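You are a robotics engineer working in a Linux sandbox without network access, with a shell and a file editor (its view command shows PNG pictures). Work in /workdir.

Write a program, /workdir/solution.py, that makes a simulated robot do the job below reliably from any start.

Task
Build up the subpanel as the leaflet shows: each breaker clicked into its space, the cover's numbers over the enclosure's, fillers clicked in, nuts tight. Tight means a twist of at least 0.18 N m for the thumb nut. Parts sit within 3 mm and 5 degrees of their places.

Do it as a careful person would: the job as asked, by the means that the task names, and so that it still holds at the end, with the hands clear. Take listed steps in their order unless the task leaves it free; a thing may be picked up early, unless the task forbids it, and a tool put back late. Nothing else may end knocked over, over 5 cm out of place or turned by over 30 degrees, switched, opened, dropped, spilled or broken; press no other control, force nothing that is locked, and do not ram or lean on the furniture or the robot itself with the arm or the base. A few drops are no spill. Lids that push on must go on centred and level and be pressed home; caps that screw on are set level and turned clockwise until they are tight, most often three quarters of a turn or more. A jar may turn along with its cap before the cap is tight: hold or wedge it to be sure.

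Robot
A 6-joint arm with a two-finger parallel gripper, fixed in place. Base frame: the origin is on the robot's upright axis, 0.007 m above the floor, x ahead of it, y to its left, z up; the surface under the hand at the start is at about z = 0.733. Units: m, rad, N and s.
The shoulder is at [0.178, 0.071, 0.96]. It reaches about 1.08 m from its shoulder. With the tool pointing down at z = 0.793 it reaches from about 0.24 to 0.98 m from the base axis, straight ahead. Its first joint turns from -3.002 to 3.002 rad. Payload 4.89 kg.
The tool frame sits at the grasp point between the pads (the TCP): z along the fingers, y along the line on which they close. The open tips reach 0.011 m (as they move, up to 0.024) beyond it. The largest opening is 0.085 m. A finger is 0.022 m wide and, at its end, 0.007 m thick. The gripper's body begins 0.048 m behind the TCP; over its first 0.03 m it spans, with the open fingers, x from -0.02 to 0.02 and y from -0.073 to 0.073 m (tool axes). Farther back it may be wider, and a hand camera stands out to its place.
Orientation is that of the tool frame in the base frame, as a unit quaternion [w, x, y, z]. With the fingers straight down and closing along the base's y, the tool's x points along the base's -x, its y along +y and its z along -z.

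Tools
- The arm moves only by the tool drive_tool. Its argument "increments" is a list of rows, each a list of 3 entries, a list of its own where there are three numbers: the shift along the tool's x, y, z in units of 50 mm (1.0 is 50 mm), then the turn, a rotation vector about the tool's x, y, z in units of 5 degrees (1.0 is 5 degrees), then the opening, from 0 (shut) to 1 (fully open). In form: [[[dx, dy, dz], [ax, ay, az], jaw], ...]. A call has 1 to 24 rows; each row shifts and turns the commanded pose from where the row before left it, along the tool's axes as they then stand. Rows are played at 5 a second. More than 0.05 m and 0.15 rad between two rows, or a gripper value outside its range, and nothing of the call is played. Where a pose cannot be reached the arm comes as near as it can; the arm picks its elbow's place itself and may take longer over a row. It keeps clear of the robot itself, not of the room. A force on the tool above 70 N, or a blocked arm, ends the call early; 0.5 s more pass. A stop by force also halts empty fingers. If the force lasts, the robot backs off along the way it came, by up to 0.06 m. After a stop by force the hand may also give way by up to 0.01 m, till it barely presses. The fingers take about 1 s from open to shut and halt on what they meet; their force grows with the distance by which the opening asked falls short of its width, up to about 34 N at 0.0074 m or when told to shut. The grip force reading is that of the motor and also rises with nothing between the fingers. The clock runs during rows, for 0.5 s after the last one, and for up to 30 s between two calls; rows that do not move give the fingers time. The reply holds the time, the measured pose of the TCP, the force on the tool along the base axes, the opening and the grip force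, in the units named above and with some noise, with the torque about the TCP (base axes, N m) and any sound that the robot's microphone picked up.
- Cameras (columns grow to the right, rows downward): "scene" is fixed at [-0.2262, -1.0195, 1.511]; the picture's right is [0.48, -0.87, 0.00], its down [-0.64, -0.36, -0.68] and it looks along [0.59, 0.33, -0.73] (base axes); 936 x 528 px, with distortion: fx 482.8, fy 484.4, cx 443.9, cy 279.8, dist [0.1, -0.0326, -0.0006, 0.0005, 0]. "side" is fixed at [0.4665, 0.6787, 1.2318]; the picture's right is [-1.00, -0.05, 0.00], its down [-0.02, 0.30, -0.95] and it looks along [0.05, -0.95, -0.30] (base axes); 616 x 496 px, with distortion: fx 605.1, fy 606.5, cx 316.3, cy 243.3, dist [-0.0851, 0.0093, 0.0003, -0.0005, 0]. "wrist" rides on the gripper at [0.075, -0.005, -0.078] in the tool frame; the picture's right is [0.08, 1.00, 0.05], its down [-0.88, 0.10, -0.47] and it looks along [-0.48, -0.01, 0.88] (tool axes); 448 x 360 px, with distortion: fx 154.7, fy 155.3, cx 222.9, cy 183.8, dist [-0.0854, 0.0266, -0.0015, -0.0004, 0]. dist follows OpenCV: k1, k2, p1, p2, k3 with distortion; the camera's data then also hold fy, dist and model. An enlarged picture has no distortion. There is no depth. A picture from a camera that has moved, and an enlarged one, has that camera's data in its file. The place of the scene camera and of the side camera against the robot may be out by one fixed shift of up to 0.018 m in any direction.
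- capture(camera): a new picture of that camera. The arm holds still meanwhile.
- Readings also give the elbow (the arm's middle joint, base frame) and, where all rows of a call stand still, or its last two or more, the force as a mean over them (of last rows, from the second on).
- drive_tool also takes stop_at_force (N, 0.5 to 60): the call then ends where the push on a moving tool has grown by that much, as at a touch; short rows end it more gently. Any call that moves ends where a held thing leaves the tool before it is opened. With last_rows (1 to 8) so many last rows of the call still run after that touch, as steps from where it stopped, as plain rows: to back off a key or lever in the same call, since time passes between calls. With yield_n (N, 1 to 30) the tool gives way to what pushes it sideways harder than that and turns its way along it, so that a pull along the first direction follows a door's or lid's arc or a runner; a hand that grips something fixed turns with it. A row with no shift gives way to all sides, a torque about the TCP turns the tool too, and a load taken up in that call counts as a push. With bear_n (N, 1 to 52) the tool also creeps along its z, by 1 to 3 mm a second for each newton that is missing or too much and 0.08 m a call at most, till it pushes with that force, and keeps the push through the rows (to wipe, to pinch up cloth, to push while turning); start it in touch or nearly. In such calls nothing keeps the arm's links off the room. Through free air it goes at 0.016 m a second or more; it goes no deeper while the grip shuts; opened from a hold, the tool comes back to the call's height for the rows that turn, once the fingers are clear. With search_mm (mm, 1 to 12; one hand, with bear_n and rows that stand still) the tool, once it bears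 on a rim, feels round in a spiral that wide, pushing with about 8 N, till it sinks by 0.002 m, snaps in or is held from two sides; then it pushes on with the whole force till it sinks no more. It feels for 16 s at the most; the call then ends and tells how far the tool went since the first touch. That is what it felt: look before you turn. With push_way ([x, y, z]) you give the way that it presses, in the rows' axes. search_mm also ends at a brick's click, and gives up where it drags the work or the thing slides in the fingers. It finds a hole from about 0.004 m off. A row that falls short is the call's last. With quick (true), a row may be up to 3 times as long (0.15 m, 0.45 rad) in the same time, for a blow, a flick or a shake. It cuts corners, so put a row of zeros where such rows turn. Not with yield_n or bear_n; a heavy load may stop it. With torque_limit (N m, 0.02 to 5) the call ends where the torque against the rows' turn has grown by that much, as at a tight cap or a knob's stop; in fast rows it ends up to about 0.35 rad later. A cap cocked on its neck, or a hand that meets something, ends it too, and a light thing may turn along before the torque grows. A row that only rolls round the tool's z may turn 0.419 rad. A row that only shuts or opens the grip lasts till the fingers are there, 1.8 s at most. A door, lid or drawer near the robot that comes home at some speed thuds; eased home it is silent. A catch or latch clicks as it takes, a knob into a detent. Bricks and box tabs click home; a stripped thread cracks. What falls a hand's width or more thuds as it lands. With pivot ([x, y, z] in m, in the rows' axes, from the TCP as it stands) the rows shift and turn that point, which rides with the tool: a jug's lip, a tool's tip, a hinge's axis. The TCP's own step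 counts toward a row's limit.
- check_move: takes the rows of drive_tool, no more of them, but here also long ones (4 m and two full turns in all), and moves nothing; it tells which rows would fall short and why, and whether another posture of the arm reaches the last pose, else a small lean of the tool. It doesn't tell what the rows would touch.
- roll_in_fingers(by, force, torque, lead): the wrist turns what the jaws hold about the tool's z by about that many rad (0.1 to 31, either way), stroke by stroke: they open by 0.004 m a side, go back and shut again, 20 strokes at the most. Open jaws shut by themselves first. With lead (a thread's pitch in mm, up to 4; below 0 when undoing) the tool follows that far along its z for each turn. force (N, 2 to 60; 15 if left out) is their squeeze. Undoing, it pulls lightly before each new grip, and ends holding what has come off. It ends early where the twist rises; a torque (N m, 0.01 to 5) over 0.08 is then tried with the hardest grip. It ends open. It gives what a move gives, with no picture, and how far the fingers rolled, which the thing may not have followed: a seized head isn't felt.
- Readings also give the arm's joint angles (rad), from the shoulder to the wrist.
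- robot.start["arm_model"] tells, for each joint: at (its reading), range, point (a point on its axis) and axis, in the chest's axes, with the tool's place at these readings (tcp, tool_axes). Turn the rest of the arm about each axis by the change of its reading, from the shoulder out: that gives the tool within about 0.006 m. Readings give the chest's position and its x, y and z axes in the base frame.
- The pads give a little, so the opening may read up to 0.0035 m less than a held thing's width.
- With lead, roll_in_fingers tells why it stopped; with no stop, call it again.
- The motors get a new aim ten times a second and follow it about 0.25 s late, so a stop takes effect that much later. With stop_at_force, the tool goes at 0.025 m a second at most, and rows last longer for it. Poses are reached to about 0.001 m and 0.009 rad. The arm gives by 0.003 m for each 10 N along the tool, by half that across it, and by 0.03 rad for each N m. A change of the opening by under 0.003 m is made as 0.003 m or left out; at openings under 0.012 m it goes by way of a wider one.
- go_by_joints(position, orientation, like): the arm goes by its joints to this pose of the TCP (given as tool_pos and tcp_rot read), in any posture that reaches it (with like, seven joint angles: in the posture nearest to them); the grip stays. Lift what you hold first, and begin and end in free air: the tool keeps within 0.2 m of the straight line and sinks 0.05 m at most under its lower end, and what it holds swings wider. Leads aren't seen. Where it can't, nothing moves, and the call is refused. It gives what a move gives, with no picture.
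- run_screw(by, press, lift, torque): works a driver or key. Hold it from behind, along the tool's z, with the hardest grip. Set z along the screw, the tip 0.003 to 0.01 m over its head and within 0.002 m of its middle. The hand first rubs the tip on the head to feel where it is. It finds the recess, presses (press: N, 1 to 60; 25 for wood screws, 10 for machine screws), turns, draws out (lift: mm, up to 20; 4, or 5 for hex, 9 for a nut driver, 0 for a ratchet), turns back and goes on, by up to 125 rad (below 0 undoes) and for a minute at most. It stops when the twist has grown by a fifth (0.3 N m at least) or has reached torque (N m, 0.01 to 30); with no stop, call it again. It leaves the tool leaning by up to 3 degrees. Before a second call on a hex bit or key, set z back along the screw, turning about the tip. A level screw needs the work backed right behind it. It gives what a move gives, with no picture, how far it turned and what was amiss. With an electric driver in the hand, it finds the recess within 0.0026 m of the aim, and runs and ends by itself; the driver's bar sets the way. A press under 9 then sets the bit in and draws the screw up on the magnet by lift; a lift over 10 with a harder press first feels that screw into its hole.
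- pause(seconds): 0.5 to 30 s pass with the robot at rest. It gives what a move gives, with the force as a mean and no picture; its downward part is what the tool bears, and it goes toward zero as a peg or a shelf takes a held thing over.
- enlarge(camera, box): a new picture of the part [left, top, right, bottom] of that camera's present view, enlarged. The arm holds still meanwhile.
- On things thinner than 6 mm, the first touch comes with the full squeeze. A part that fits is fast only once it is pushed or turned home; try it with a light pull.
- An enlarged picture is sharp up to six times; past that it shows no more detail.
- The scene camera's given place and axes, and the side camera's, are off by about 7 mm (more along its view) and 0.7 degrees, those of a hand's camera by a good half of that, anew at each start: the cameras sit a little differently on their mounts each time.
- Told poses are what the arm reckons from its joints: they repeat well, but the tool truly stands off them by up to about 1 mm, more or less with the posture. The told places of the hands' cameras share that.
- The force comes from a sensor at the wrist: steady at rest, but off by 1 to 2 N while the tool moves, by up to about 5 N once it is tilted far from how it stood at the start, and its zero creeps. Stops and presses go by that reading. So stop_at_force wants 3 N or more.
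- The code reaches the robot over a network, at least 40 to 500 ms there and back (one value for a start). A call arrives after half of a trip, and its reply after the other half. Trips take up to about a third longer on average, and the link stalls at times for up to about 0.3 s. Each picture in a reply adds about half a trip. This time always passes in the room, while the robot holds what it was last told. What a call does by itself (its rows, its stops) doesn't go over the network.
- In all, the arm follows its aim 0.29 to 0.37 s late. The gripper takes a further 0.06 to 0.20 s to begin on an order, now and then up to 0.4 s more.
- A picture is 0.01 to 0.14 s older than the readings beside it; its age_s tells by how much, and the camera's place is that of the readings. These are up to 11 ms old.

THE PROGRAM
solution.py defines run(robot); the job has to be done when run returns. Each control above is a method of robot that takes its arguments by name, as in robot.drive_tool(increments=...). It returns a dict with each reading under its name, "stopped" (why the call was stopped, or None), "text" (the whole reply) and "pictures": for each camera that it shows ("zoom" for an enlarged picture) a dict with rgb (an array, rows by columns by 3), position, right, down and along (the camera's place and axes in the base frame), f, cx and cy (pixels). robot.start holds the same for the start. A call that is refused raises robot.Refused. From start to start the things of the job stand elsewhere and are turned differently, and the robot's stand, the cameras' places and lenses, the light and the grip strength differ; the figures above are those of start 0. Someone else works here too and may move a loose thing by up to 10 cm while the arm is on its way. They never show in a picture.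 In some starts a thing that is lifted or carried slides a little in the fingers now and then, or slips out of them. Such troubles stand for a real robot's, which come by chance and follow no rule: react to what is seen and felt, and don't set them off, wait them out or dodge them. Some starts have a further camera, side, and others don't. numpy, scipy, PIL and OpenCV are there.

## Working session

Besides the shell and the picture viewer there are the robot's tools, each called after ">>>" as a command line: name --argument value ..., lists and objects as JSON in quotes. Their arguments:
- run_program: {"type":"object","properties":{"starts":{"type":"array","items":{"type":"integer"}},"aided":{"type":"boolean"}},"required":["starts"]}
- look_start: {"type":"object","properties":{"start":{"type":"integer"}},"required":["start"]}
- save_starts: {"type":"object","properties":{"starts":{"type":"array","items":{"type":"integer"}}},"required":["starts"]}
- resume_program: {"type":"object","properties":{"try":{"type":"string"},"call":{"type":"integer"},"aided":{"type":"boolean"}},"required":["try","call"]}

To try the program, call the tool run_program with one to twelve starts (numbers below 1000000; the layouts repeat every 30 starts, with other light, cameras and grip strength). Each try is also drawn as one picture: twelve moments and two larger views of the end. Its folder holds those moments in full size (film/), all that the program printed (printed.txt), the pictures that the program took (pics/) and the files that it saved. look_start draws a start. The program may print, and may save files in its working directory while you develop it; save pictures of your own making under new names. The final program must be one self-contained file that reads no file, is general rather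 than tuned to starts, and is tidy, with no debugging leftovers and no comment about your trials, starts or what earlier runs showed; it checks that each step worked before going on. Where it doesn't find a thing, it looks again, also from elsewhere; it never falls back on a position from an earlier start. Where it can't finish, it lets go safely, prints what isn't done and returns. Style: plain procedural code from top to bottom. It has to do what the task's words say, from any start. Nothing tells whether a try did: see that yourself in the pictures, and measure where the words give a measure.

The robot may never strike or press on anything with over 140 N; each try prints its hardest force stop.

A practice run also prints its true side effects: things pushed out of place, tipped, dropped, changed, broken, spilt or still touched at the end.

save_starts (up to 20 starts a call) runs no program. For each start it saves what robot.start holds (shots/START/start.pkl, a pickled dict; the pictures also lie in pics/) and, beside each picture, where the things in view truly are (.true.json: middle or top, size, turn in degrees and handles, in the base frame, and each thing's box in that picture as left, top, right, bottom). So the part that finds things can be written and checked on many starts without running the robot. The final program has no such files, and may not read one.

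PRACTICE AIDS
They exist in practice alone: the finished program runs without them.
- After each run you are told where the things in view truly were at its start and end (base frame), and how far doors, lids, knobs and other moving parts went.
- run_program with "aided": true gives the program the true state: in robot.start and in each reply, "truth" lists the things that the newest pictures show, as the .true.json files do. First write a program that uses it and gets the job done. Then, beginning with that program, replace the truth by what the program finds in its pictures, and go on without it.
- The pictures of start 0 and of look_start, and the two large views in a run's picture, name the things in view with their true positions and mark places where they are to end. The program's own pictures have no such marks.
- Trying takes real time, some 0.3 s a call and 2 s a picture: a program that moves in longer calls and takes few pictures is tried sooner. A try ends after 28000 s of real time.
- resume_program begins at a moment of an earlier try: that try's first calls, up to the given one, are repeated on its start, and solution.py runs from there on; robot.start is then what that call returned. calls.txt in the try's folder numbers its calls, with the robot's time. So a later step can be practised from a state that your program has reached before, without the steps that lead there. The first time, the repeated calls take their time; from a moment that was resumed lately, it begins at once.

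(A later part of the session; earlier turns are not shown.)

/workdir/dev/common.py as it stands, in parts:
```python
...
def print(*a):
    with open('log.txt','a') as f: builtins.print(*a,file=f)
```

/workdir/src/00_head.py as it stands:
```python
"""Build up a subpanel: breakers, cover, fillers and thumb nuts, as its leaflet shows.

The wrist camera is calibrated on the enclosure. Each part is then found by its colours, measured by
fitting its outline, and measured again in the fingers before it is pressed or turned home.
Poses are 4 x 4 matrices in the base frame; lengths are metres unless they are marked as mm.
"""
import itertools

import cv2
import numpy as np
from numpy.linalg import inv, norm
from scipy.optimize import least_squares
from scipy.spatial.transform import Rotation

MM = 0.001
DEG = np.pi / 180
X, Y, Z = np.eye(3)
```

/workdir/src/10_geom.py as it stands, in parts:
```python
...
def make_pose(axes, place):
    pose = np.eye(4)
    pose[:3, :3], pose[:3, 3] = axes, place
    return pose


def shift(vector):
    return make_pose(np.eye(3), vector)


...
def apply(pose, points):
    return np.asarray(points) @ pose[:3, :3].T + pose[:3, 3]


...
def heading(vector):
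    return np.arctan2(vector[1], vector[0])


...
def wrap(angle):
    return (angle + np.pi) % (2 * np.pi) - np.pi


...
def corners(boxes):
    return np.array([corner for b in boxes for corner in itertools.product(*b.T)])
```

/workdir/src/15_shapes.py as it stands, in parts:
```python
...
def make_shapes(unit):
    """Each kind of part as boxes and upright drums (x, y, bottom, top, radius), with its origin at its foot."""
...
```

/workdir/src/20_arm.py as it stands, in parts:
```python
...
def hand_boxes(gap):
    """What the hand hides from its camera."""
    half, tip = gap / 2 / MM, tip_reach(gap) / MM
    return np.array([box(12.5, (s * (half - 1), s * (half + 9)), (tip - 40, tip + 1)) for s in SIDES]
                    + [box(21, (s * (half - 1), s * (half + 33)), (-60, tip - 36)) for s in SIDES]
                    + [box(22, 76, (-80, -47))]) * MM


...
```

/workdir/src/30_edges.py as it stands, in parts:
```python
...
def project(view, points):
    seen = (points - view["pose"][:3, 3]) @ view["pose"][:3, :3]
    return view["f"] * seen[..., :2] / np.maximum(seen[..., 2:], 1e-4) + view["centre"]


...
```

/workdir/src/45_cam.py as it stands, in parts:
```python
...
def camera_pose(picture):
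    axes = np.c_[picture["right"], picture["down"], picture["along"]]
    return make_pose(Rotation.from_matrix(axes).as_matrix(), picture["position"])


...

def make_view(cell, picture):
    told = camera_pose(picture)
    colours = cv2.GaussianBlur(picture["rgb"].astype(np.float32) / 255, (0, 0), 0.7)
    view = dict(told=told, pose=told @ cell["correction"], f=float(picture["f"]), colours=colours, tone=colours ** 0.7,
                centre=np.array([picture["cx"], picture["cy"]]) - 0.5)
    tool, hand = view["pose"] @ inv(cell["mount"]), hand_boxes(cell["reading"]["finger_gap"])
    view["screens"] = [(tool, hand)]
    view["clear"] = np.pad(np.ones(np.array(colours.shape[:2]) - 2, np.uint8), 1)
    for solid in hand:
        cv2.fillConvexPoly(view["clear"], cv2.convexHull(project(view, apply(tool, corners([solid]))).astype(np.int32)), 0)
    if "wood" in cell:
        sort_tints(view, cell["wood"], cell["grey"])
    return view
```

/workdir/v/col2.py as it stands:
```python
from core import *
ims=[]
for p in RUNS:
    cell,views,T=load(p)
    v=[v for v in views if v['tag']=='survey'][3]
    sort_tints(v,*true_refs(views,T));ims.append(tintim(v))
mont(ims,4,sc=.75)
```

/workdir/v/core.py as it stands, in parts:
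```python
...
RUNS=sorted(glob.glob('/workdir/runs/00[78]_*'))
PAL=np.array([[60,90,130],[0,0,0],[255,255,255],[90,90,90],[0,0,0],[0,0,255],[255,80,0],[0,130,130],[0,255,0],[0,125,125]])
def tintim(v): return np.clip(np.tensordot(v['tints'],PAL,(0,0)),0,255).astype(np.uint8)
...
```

View /workdir/v/a.jpg

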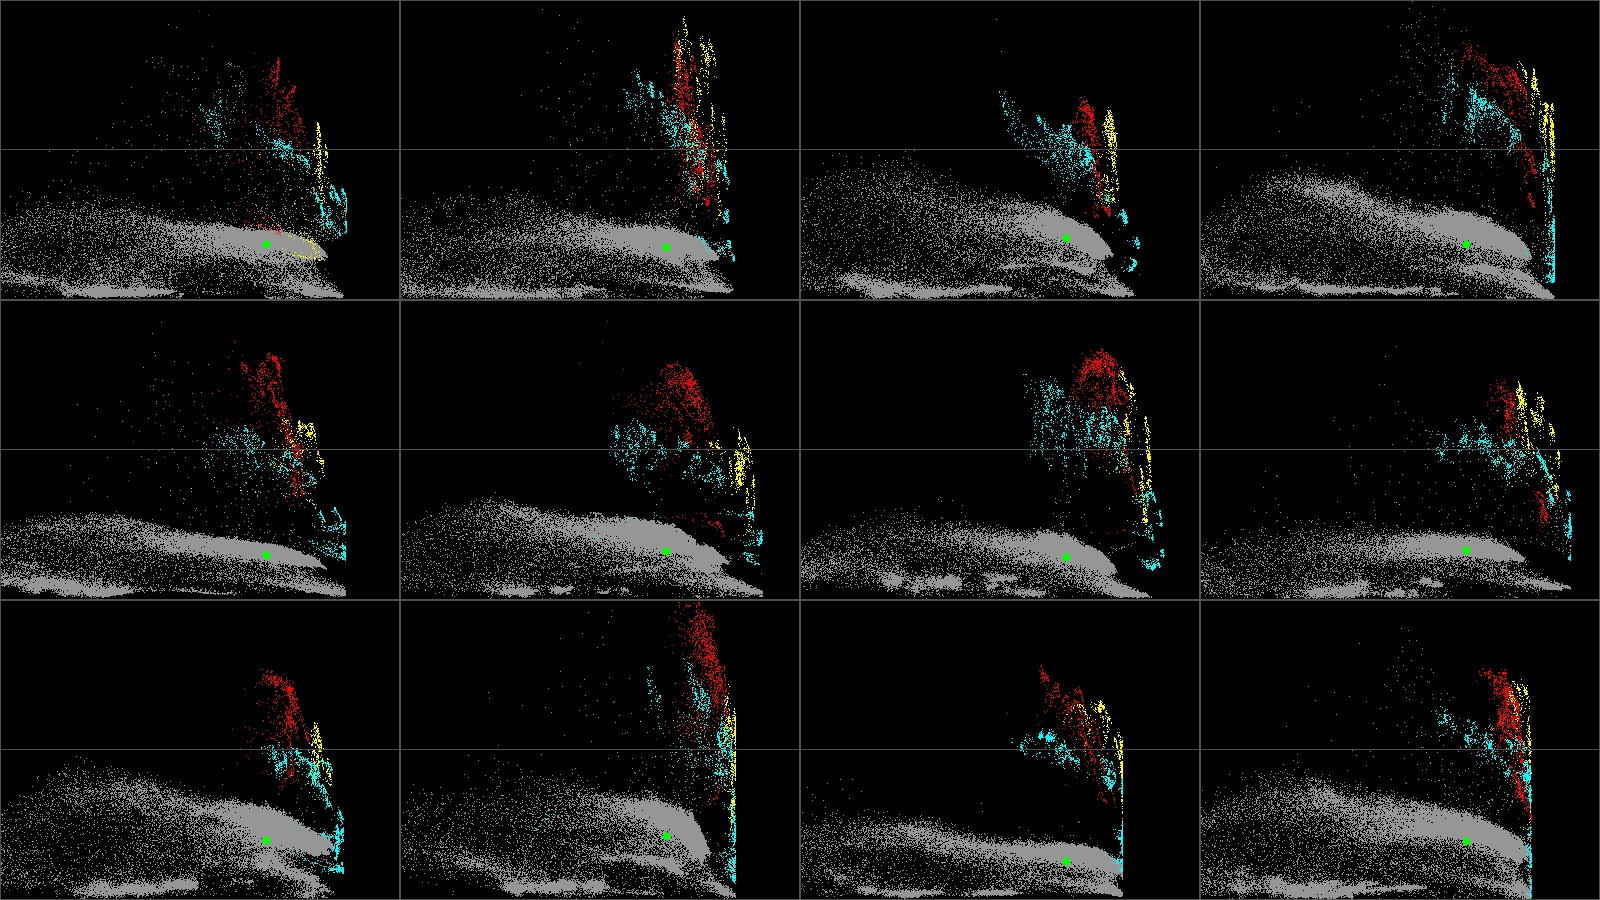

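```bash
cd /workdir
cat > src/25_colour.py <<'E'


# ---------------------------------------------------------------- telling colours apart

TINTS = ["wood", "grey", "pale", "dark", "print", "red", "blue", "yellow", "green"]
HUES = {"red": 36, "yellow": 89, "green": 168, "blue": -112}


def tint_of(colours):
    """Brightness and two colour differences, all as logarithms, so that shade hardly changes the last two."""
    red, green, blue = np.moveaxis(np.log(colours + 0.03), -1, 0)
    return np.stack([np.maximum(red, np.maximum(green, blue)), red - green, (red + green - 2 * blue) / 3 ** 0.5], -1)


def ramp(values, zero, one):
    return np.clip((values - zero) / (one - zero), 0, 1)


def sort_tints(view, wood, grey):
    """Give a view maps, from 0 to 1, of how much each pixel looks like each of the tints."""
    light, first, second = np.moveaxis(tint_of(view["colours"]) - [wood[0], *grey[1:]], -1, 0)
    warm = wood[1:] - grey[1:]
    strength, hue = np.hypot(first, second), np.arctan2(second, first)
    vivid = ramp(strength - norm(warm) * np.interp(light, (-1.2, -0.3, 0.1, 0.45, 0.6), (2.2, 1.75, 1.45, 0.9, 0.4)), 0, 0.15)
    plain = ramp(np.hypot(first - 0.1 * warm[0], second - 0.1 * warm[1]) / norm(warm)
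                 / np.interp(light, (-0.8, 0, 0.4), (1.4, 1, 0.75)), 0.65, 0.35)
    maps = {name: ramp(abs(wrap(hue - HUES[name] * DEG)), wide * DEG, 0.6 * wide * DEG) * strong * ramp(light, -1.9, -1.4)
            for name, wide, strong in (("red", 28, vivid), ("yellow", 28, vivid),
                                       ("green", 50, ramp(strength, 0.18, 0.28)), ("blue", 45, ramp(strength, 0.2, 0.32)))}
    maps["wood"] = ramp(abs(wrap(hue - heading(warm))), 45 * DEG, 25 * DEG) * (1 - plain) * (1 - vivid) * ramp(light, -1.9, -1.4)
    maps["dark"] = np.maximum(plain * ramp(light, 0.3, -0.3), ramp(light, -1.4, -1.9))
    maps["grey"] = np.maximum(plain, maps["dark"])
    maps["pale"] = plain * ramp(light, -0.5, 0)
    maps["print"] = (ramp(cv2.blur(abs(light - cv2.blur(light, (7, 7))), (7, 7)), 0.02, 0.06)
                     * ramp(cv2.blur(maps["pale"], (15, 15)), 0.1, 0.4))
    view["tints"] = np.stack([maps[name] for name in TINTS]).astype(np.float32)
E
python3 - <<'E'
s=open('src/00_head.py').read()
s=s.replace("from scipy.optimize import least_squares\n","from scipy.spatial import ConvexHull\n")
open('src/00_head.py','w').write(s)
s=open('src/45_cam.py').read()
a=s.index("def make_view")
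s=s[:a]+'''def make_view(cell, picture):
    told = camera_pose(picture)
    colours = cv2.GaussianBlur(picture["rgb"].astype(np.float32) / 255, (0, 0), 0.7)
    view = dict(told=told, pose=told @ cell["correction"], tool=cell["tool"], colours=colours, tone=colours ** 0.7,
                f=float(picture["f"]), centre=np.array([picture["cx"], picture["cy"]]) - 0.5, screens=[],
                clear=np.pad(np.ones(np.array(colours.shape[:2]) - 2, np.uint8), 1))
    if "wood" in cell:
        sort_tints(view, cell["wood"], cell["grey"])
    return screened(view, [(cell["tool"], hand_boxes(cell["reading"]["finger_gap"]))])


def screened(view, solids):
    """The view without what these solids, each a pose and its boxes, take up in it."""
    clear = view["clear"].copy()
    for pose, boxes in solids:
        for solid in boxes:
            points = apply(pose, corners([solid]))
            if apply(inv(view["pose"]), points)[:, 2].min() > 5 * MM:
                cv2.fillConvexPoly(clear, cv2.convexHull(project(view, points).round().astype(np.int32)), 0)
    return {**view, "clear": clear, "screens": view["screens"] + solids}
'''
open('src/45_cam.py','w').write(s)
E
cat >> src/15_shapes.py <<'E'


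def stances(boxes):
    """The poses in which a part can rest on a level top, with its middle over the origin; upright comes first."""
    points, volumes = corners(boxes), (boxes[:, 1] - boxes[:, 0]).prod(1)
    middle = volumes @ boxes.mean(1) / volumes.sum()
    found = []
    for *normal, offset in np.unique(ConvexHull(points).equations.round(6), axis=0):
        pose = make_pose(Rotation.align_vectors([-Z], [normal])[0].as_matrix(), 0) @ shift(-middle)
        lying = apply(pose, points)
        foot = lying[lying[:, 2] < lying[:, 2].min() + 0.1 * MM, :2].astype(np.float32) / MM
        if cv2.pointPolygonTest(cv2.convexHull(foot), (0, 0), True) * MM > -0.1 * lying[:, 2].min():
            found.append(shift(-lying[:, 2].min() * Z) @ pose)
    return sorted(found, key=lambda pose: -pose[2, 2])
E
cd v; sed -i 's/\[0,130,130\],\[0,255,0\],\[0,125,125\]/[0,255,255],[0,255,0]/' core.py; echo "from scipy.optimize import least_squares" >> core.py; python3 col2.py; python3 -c "
from core import *
for k,s in make_shapes(MM).items():
    if k in('red','green','filler','nut'): print(k,[p[2,:3].round(2).tolist() for p in stances(s['boxes'])])"
```

```text
red [[0.0, 0.0, 1.0], [1.0, 0.0, 0.0], [0.0, 1.0, 0.0], [0.0, -1.0, 0.0], [-1.0, 0.0, 0.0], [0.0, 0.75, -0.66], [0.0, -0.75, -0.66], [0.0, -0.31, -0.95]]
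green [[0.0, 0.0, 1.0], [1.0, 0.0, 0.0], [0.0, 1.0, 0.0], [0.0, -1.0, 0.0], [-1.0, 0.0, 0.0], [0.0, 0.75, -0.66], [0.0, -0.75, -0.66], [0.0, -0.31, -0.95]]
filler [[0.0, 0.0, 1.0], [0.99, 0.0, 0.17], [-0.99, 0.0, 0.17], [0.94, 0.0, -0.34], [-0.94, 0.0, -0.34], [0.0, 0.54, -0.84], [0.0, -0.54, -0.84], [-0.0, 0.0, -1.0]]
nut [[0.0, 0.0, 1.0], [1.0, 0.0, 0.0], [0.0, 1.0, 0.0], [0.0, -1.0, 0.0], [-1.0, 0.0, 0.0], [-0.0, 0.0, -1.0]]
```

View /workdir/v/a.jpg

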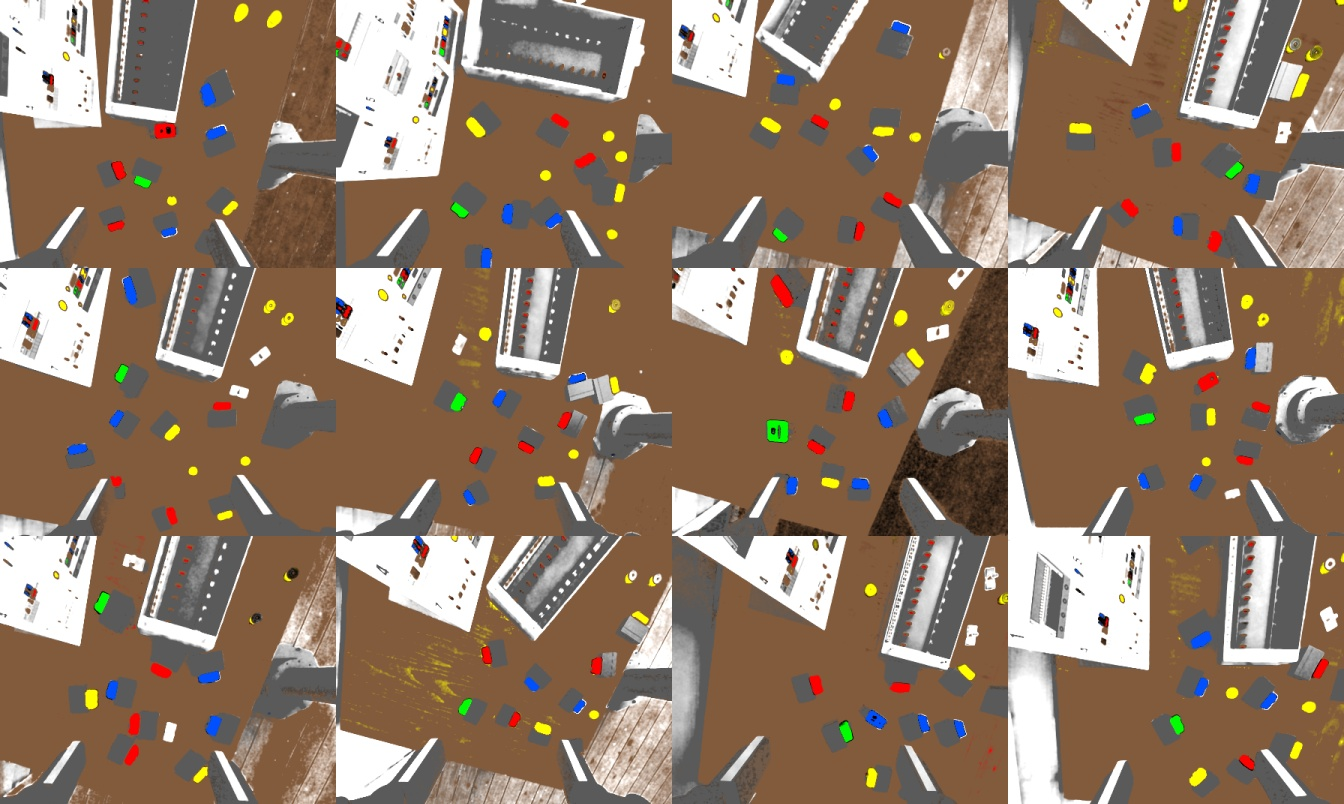

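```bash
cd /workdir && cat build.sh && ls src dev v && wc -l src/* dev/* v/*.py
```

```text
#!/bin/bash
# build.sh [dev files...]
cd /workdir; cat src/[0-9]*.py "$@" > solution.py; python3 -m py_compile solution.py
dev:
collect.py
common.py
mech1.py
mech2.py
mech3.py
mech4.py

src:
00_head.py
10_geom.py
15_shapes.py
20_arm.py
25_colour.py
30_edges.py
35_search.py
40_move.py
45_cam.py
90_run.py
base0.py

v:
L0.npy
a.jpg
b.jpg
big1.py
cal0.py
cal1.pkl
cal1.py
cal4.npy
cal4_6.npy
cal4_8.npy
col1.py
col2.py
col3.py
core.py
dims.py
fing.py
lf0.py
lf1.py
lf2.py
m0.jpg
m1.jpg
m2.jpg
m3.jpg
m4.jpg
meas1.py
meas2.py
meas3.py
meas4.py
mont.py
plan.py
show1.py
truth.py
util.py
   17 src/00_head.py
   51 src/10_geom.py
   62 src/15_shapes.py
   87 src/20_arm.py
   36 src/25_colour.py
  134 src/30_edges.py
   93 src/35_search.py
   59 src/40_move.py
   45 src/45_cam.py
   11 src/90_run.py
   45 src/base0.py
   31 dev/collect.py
   24 dev/common.py
   39 dev/mech1.py
   59 dev/mech2.py
   31 dev/mech3.py
   22 dev/mech4.py
   20 v/big1.py
   42 v/cal0.py
   25 v/cal1.py
   21 v/col1.py
    7 v/col2.py
   28 v/col3.py
   42 v/core.py
   31 v/dims.py
   12 v/fing.py
    9 v/lf0.py
   14 v/lf1.py
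   17 v/lf2.py
   33 v/meas1.py
   13 v/meas2.py
   20 v/meas3.py
   28 v/meas4.py
   11 v/mont.py
   13 v/plan.py
    5 v/show1.py
    8 v/truth.py
   26 v/util.py
 1271 total
```

```bash
cd /workdir && cat src/00_head.py src/10_geom.py src/15_shapes.py src/20_arm.py
```

```text
"""Build up a subpanel: breakers, cover, fillers and thumb nuts, as its leaflet shows.

The wrist camera is calibrated on the enclosure. Each part is then found by its colours, measured by
fitting its outline, and measured again in the fingers before it is pressed or turned home.
Poses are 4 x 4 matrices in the base frame; lengths are metres unless they are marked as mm.
"""
import itertools

import cv2
import numpy as np
from numpy.linalg import inv, norm
from scipy.spatial import ConvexHull
from scipy.spatial.transform import Rotation

MM = 0.001
DEG = np.pi / 180
X, Y, Z = np.eye(3)


# ---------------------------------------------------------------- poses

def make_pose(axes, place):
    pose = np.eye(4)
    pose[:3, :3], pose[:3, 3] = axes, place
    return pose


def shift(vector):
    return make_pose(np.eye(3), vector)


def turn(vector):
    return make_pose(cv2.Rodrigues(np.array(vector, float))[0], 0)


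def nudge(step):
    """The pose for a shift (three numbers) and a rotation vector (three more)."""
    return shift(step[:3]) @ turn(step[3:6])


def apply(pose, points):
    return np.asarray(points) @ pose[:3, :3].T + pose[:3, 3]


def turn_between(first, second):
    """The rotation vector from one pose to another, in the axes of the first."""
    return Rotation.from_matrix(first[:3, :3].T @ second[:3, :3]).as_rotvec()


def heading(vector):
    return np.arctan2(vector[1], vector[0])


def level(angle):
    return np.array([np.cos(angle), np.sin(angle), 0])


def wrap(angle):
    return (angle + np.pi) % (2 * np.pi) - np.pi


def box(x, y, z):
    """A box as its lowest and highest corner; a single number is a half width."""
    return np.sort([np.array([-s, s] if np.isscalar(s) else s, float) for s in (x, y, z)]).T


def corners(boxes):
    return np.array([corner for b in boxes for corner in itertools.product(*b.T)])


# ---------------------------------------------------------------- the parts (mm, scaled to the size seen)

PITCH = 25.4            # from one space to the next
SPACES = 12
PAN = 8.2               # height on which the breakers seat
RIM = 62.0              # height on which the cover lies
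STUD_TOP = 78.0
STUDS = [(-167, -60), (167, 60), (167, -60), (-167, 60)]
SHEET = 2.0             # the cover's thickness
SHOULDER, HEAD = 47.0, 65.0
POLES = {"red": 1, "blue": 1, "yellow": 1, "green": 2}
PLAN = (133.4, 44.1, 0)  # the middle of the leaflet's drawing from above
PLAN_SCALE = 0.3365
SIDES = (-1, 1)


def space_x(index):
    return (index - (SPACES - 1) / 2) * PITCH


def half_width(colour):
    return POLES[colour] * PITCH / 2 - 0.6


def make_shapes(unit):
    """Each kind of part as boxes and upright drums (x, y, bottom, top, radius), with its origin at its foot."""
    shapes = {colour: dict(boxes=[box(half_width(colour), 36, (0, SHOULDER)),
                                  box(half_width(colour), 20, (SHOULDER, HEAD)),
                                  box(toggle, (-12.6, -4.4), (HEAD, 73))])
              for colour, toggle in (("red", 4), ("blue", 4), ("yellow", 6), ("green", 18))}
    walls = ([box(180, (77.9 * s, 80 * s), (0, RIM)) for s in SIDES]
             + [box((177.9 * s, 180 * s), 80, (0, RIM)) for s in SIDES]
             + [box((156 * s, 180 * s), 80, (RIM - 2, RIM)) for s in SIDES] + [box(180, 80, (0, 3))])
    shapes["enclosure"] = dict(boxes=walls, drums=[(x, y, STUD_TOP, STUD_TOP, 2.1) for x, y in STUDS],
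                               seamless=True, folds=True)
    shapes["cover"] = dict(boxes=[box(180, (21.1 * s, 80 * s), (0, SHEET)) for s in SIDES]
                           + [box((153.6 * s, 180 * s), 80, (0, SHEET)) for s in SIDES]
                           + [box(29.7, (53.1 * s, 58.9 * s), (SHEET, 23.7)) for s in SIDES],
                           drums=[(x, y, SHEET, SHEET, -4.3) for x, y in STUDS], seamless=True)
    shapes["leaflet"] = dict(boxes=[box(210, (0, 297), (-1, 0))])
    shapes["filler"] = dict(boxes=[box(12.4, 24, (5.2, 7)), box(7.7, 3.7, (7, 19.9)), box(11.5, 20.3, (0, 5.2))],
                            seamless=True)
    shapes["nut"] = dict(boxes=[box(11, 11, (0, 14.3))], drawn=0,
                         drums=[(0, 0, 4.4, 14.3, 11.9), (0, 0, 14.3, 14.3, -3.3)])
    return {kind: {**shape, **{key: np.array(shape[key]) * unit for key in ("boxes", "drums") if key in shape}}
            for kind, shape in shapes.items()}


def stances(boxes):
    """The poses in which a part can rest on a level top, with its middle over the origin; upright comes first."""
    points, volumes = corners(boxes), (boxes[:, 1] - boxes[:, 0]).prod(1)
    middle = volumes @ boxes.mean(1) / volumes.sum()
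    found = []
    for *normal, offset in np.unique(ConvexHull(points).equations.round(6), axis=0):
        pose = make_pose(Rotation.align_vectors([-Z], [normal])[0].as_matrix(), 0) @ shift(-middle)
        lying = apply(pose, points)
        foot = lying[lying[:, 2] < lying[:, 2].min() + 0.1 * MM, :2].astype(np.float32) / MM
        if cv2.pointPolygonTest(cv2.convexHull(foot), (0, 0), True) * MM > -0.1 * lying[:, 2].min():
            found.append(shift(-lying[:, 2].min() * Z) @ pose)
    return sorted(found, key=lambda pose: -pose[2, 2])


# ---------------------------------------------------------------- the arm and the hand

OPEN = 0.085
FINGER = 0.011          # half a finger's width


def measure_arm(start):
    """The first joint's place and the links' lengths, from the robot's own model."""
    model = start["arm_model"]
    points, axes = np.array(model["point"]), np.array(model["axis"])
    upper, fore = (norm(np.cross(points[j] - points[i], axes[1])) for i, j in ((1, 3), (3, 4)))
    return dict(base=points[0] + start["chest position"], upper=upper, fore=fore, aside=(points[5] - points[0]) @ axes[1],
                wrist=abs((points[6] - points[5]) @ axes[5]), hand=(model["tcp"] - points[5]) @ axes[6],
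                reach=upper + fore - 4 * MM, roll=model["range"][6][1] - 0.06)


def posture_of(arm, tool):
    """The base's swing, the wrist's distance and height, and the three wrist angles for a tool pose."""
    centre = tool[:3, 3] - arm["hand"] * tool[:3, 2] - arm["base"]
    swing = heading(centre) - np.arcsin(min(arm["aside"] / norm(centre[:2]), 1))
    ahead, left = level(swing), level(swing + np.pi / 2)
    pitch = np.arctan2(tool[:3, 2] @ ahead, -tool[2, 2])
    link = np.cos(pitch) * ahead + np.sin(pitch) * Z
    wrist = centre - arm["wrist"] * link
    return np.array([swing, wrist @ ahead, wrist[2], pitch, np.arcsin(np.clip(tool[:3, 2] @ left, -1, 1)),
                     np.arctan2(tool[:3, 1] @ link, -tool[:3, 0] @ link)])


def tool_at(arm, posture):
    swing, distance, height, pitch, sideways, roll = posture
    return (shift(arm["base"]) @ turn(swing * Z) @ shift([distance, arm["aside"], height]) @ turn(-pitch * Y)
            @ shift(arm["wrist"] * X) @ turn(sideways * X) @ turn(np.pi * Y) @ turn(roll * Z) @ shift(arm["hand"] * Z))


def spare_reach(arm, tool):
    """How much farther the arm could stretch; below zero where it can't take this pose."""
    posture = posture_of(arm, tool)
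    if abs(posture[5]) > arm["roll"] or posture[1] < 0.2:
        return -1.0
    return arm["reach"] - norm(posture[1:3])


def hand_pose(place, facing, lean=0.0):
    """Fingers down, with the camera looking along the heading given and the fingers leaning that way."""
    return shift(place) @ turn(facing * Z) @ turn((np.pi - lean) * Y)


def tip_reach(gap):
    """How far the fingertips stand beyond the TCP; they swing on links 57.5 mm long."""
    return np.sqrt(0.0575 ** 2 - (gap / 2 - 0.0055) ** 2) - 0.0333


def hand_boxes(gap):
    """What the hand hides from its camera."""
    half, tip = gap / 2 / MM, tip_reach(gap) / MM
    return np.array([box(12.5, (s * (half - 1), s * (half + 9)), (tip - 40, tip + 1)) for s in SIDES]
                    + [box(21, (s * (half - 1), s * (half + 33)), (-60, tip - 36)) for s in SIDES]
                    + [box(22, 76, (-80, -47))]) * MM


def hand_balls(cell, gap):
    """The hand as balls (x, y, z, radius) in the tool frame."""
    half, tip = gap / 2 / MM, tip_reach(gap) / MM
    balls = [(x, s * (half + y), tip - back, 0) for s in SIDES for x in (-11, 0, 11) for y in (0, 7.5)
             for back in (0, 6, 13, 21, 30)]
    balls += [(x, s * y, z, radius) for s in SIDES for wide, y, z, radius in (
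        (12, half + 8, tip - 44, 8), (7, half + 17, tip - 47, 8), (7, half + 25, tip - 51, 8),
        (7, half / 2 + 43, tip / 2 - 64, 9), (7, 60, -80, 11), (11, half / 2 + 10, -55, 10), (10, 0, -62, 13),
        (10, 30, -85, 17)) for x in (-wide, wide)]
    balls += [(-45, y, z, 16) for y in (-9, 9) for z in (-98, -120)] + [(0, 0, z, 42) for z in (-125, -160, -195)]
    return np.vstack([np.array(balls) * MM, np.r_[apply(cell["mount"], -0.015 * Z), 0.025]])


def arm_balls(arm, tool):
    """The wrist and the forearm as balls in the base frame."""
    swing, distance, height = posture_of(arm, tool)[:3]
    centre = tool[:3, 3] - arm["hand"] * tool[:3, 2]
    end = arm["base"] + distance * level(swing) + height * Z
    corner = end + arm["aside"] * level(swing + np.pi / 2)
    stretch = np.hypot(distance, height)
    bend = (stretch ** 2 + arm["upper"] ** 2 - arm["fore"] ** 2) / (2 * stretch * arm["upper"])
    rise = np.arctan2(height, distance) + np.arccos(np.clip(bend, -1, 1))
    elbow = arm["base"] + arm["upper"] * (np.cos(rise) * level(swing) + np.sin(rise) * Z)
    places = [centre, (centre + corner) / 2, corner, (corner + end) / 2, *np.linspace(end, elbow, 7)]
    return np.c_[places, [0.062, 0.048] * 2 + [0.062] + [0.052] * 5 + [0.08]]
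```

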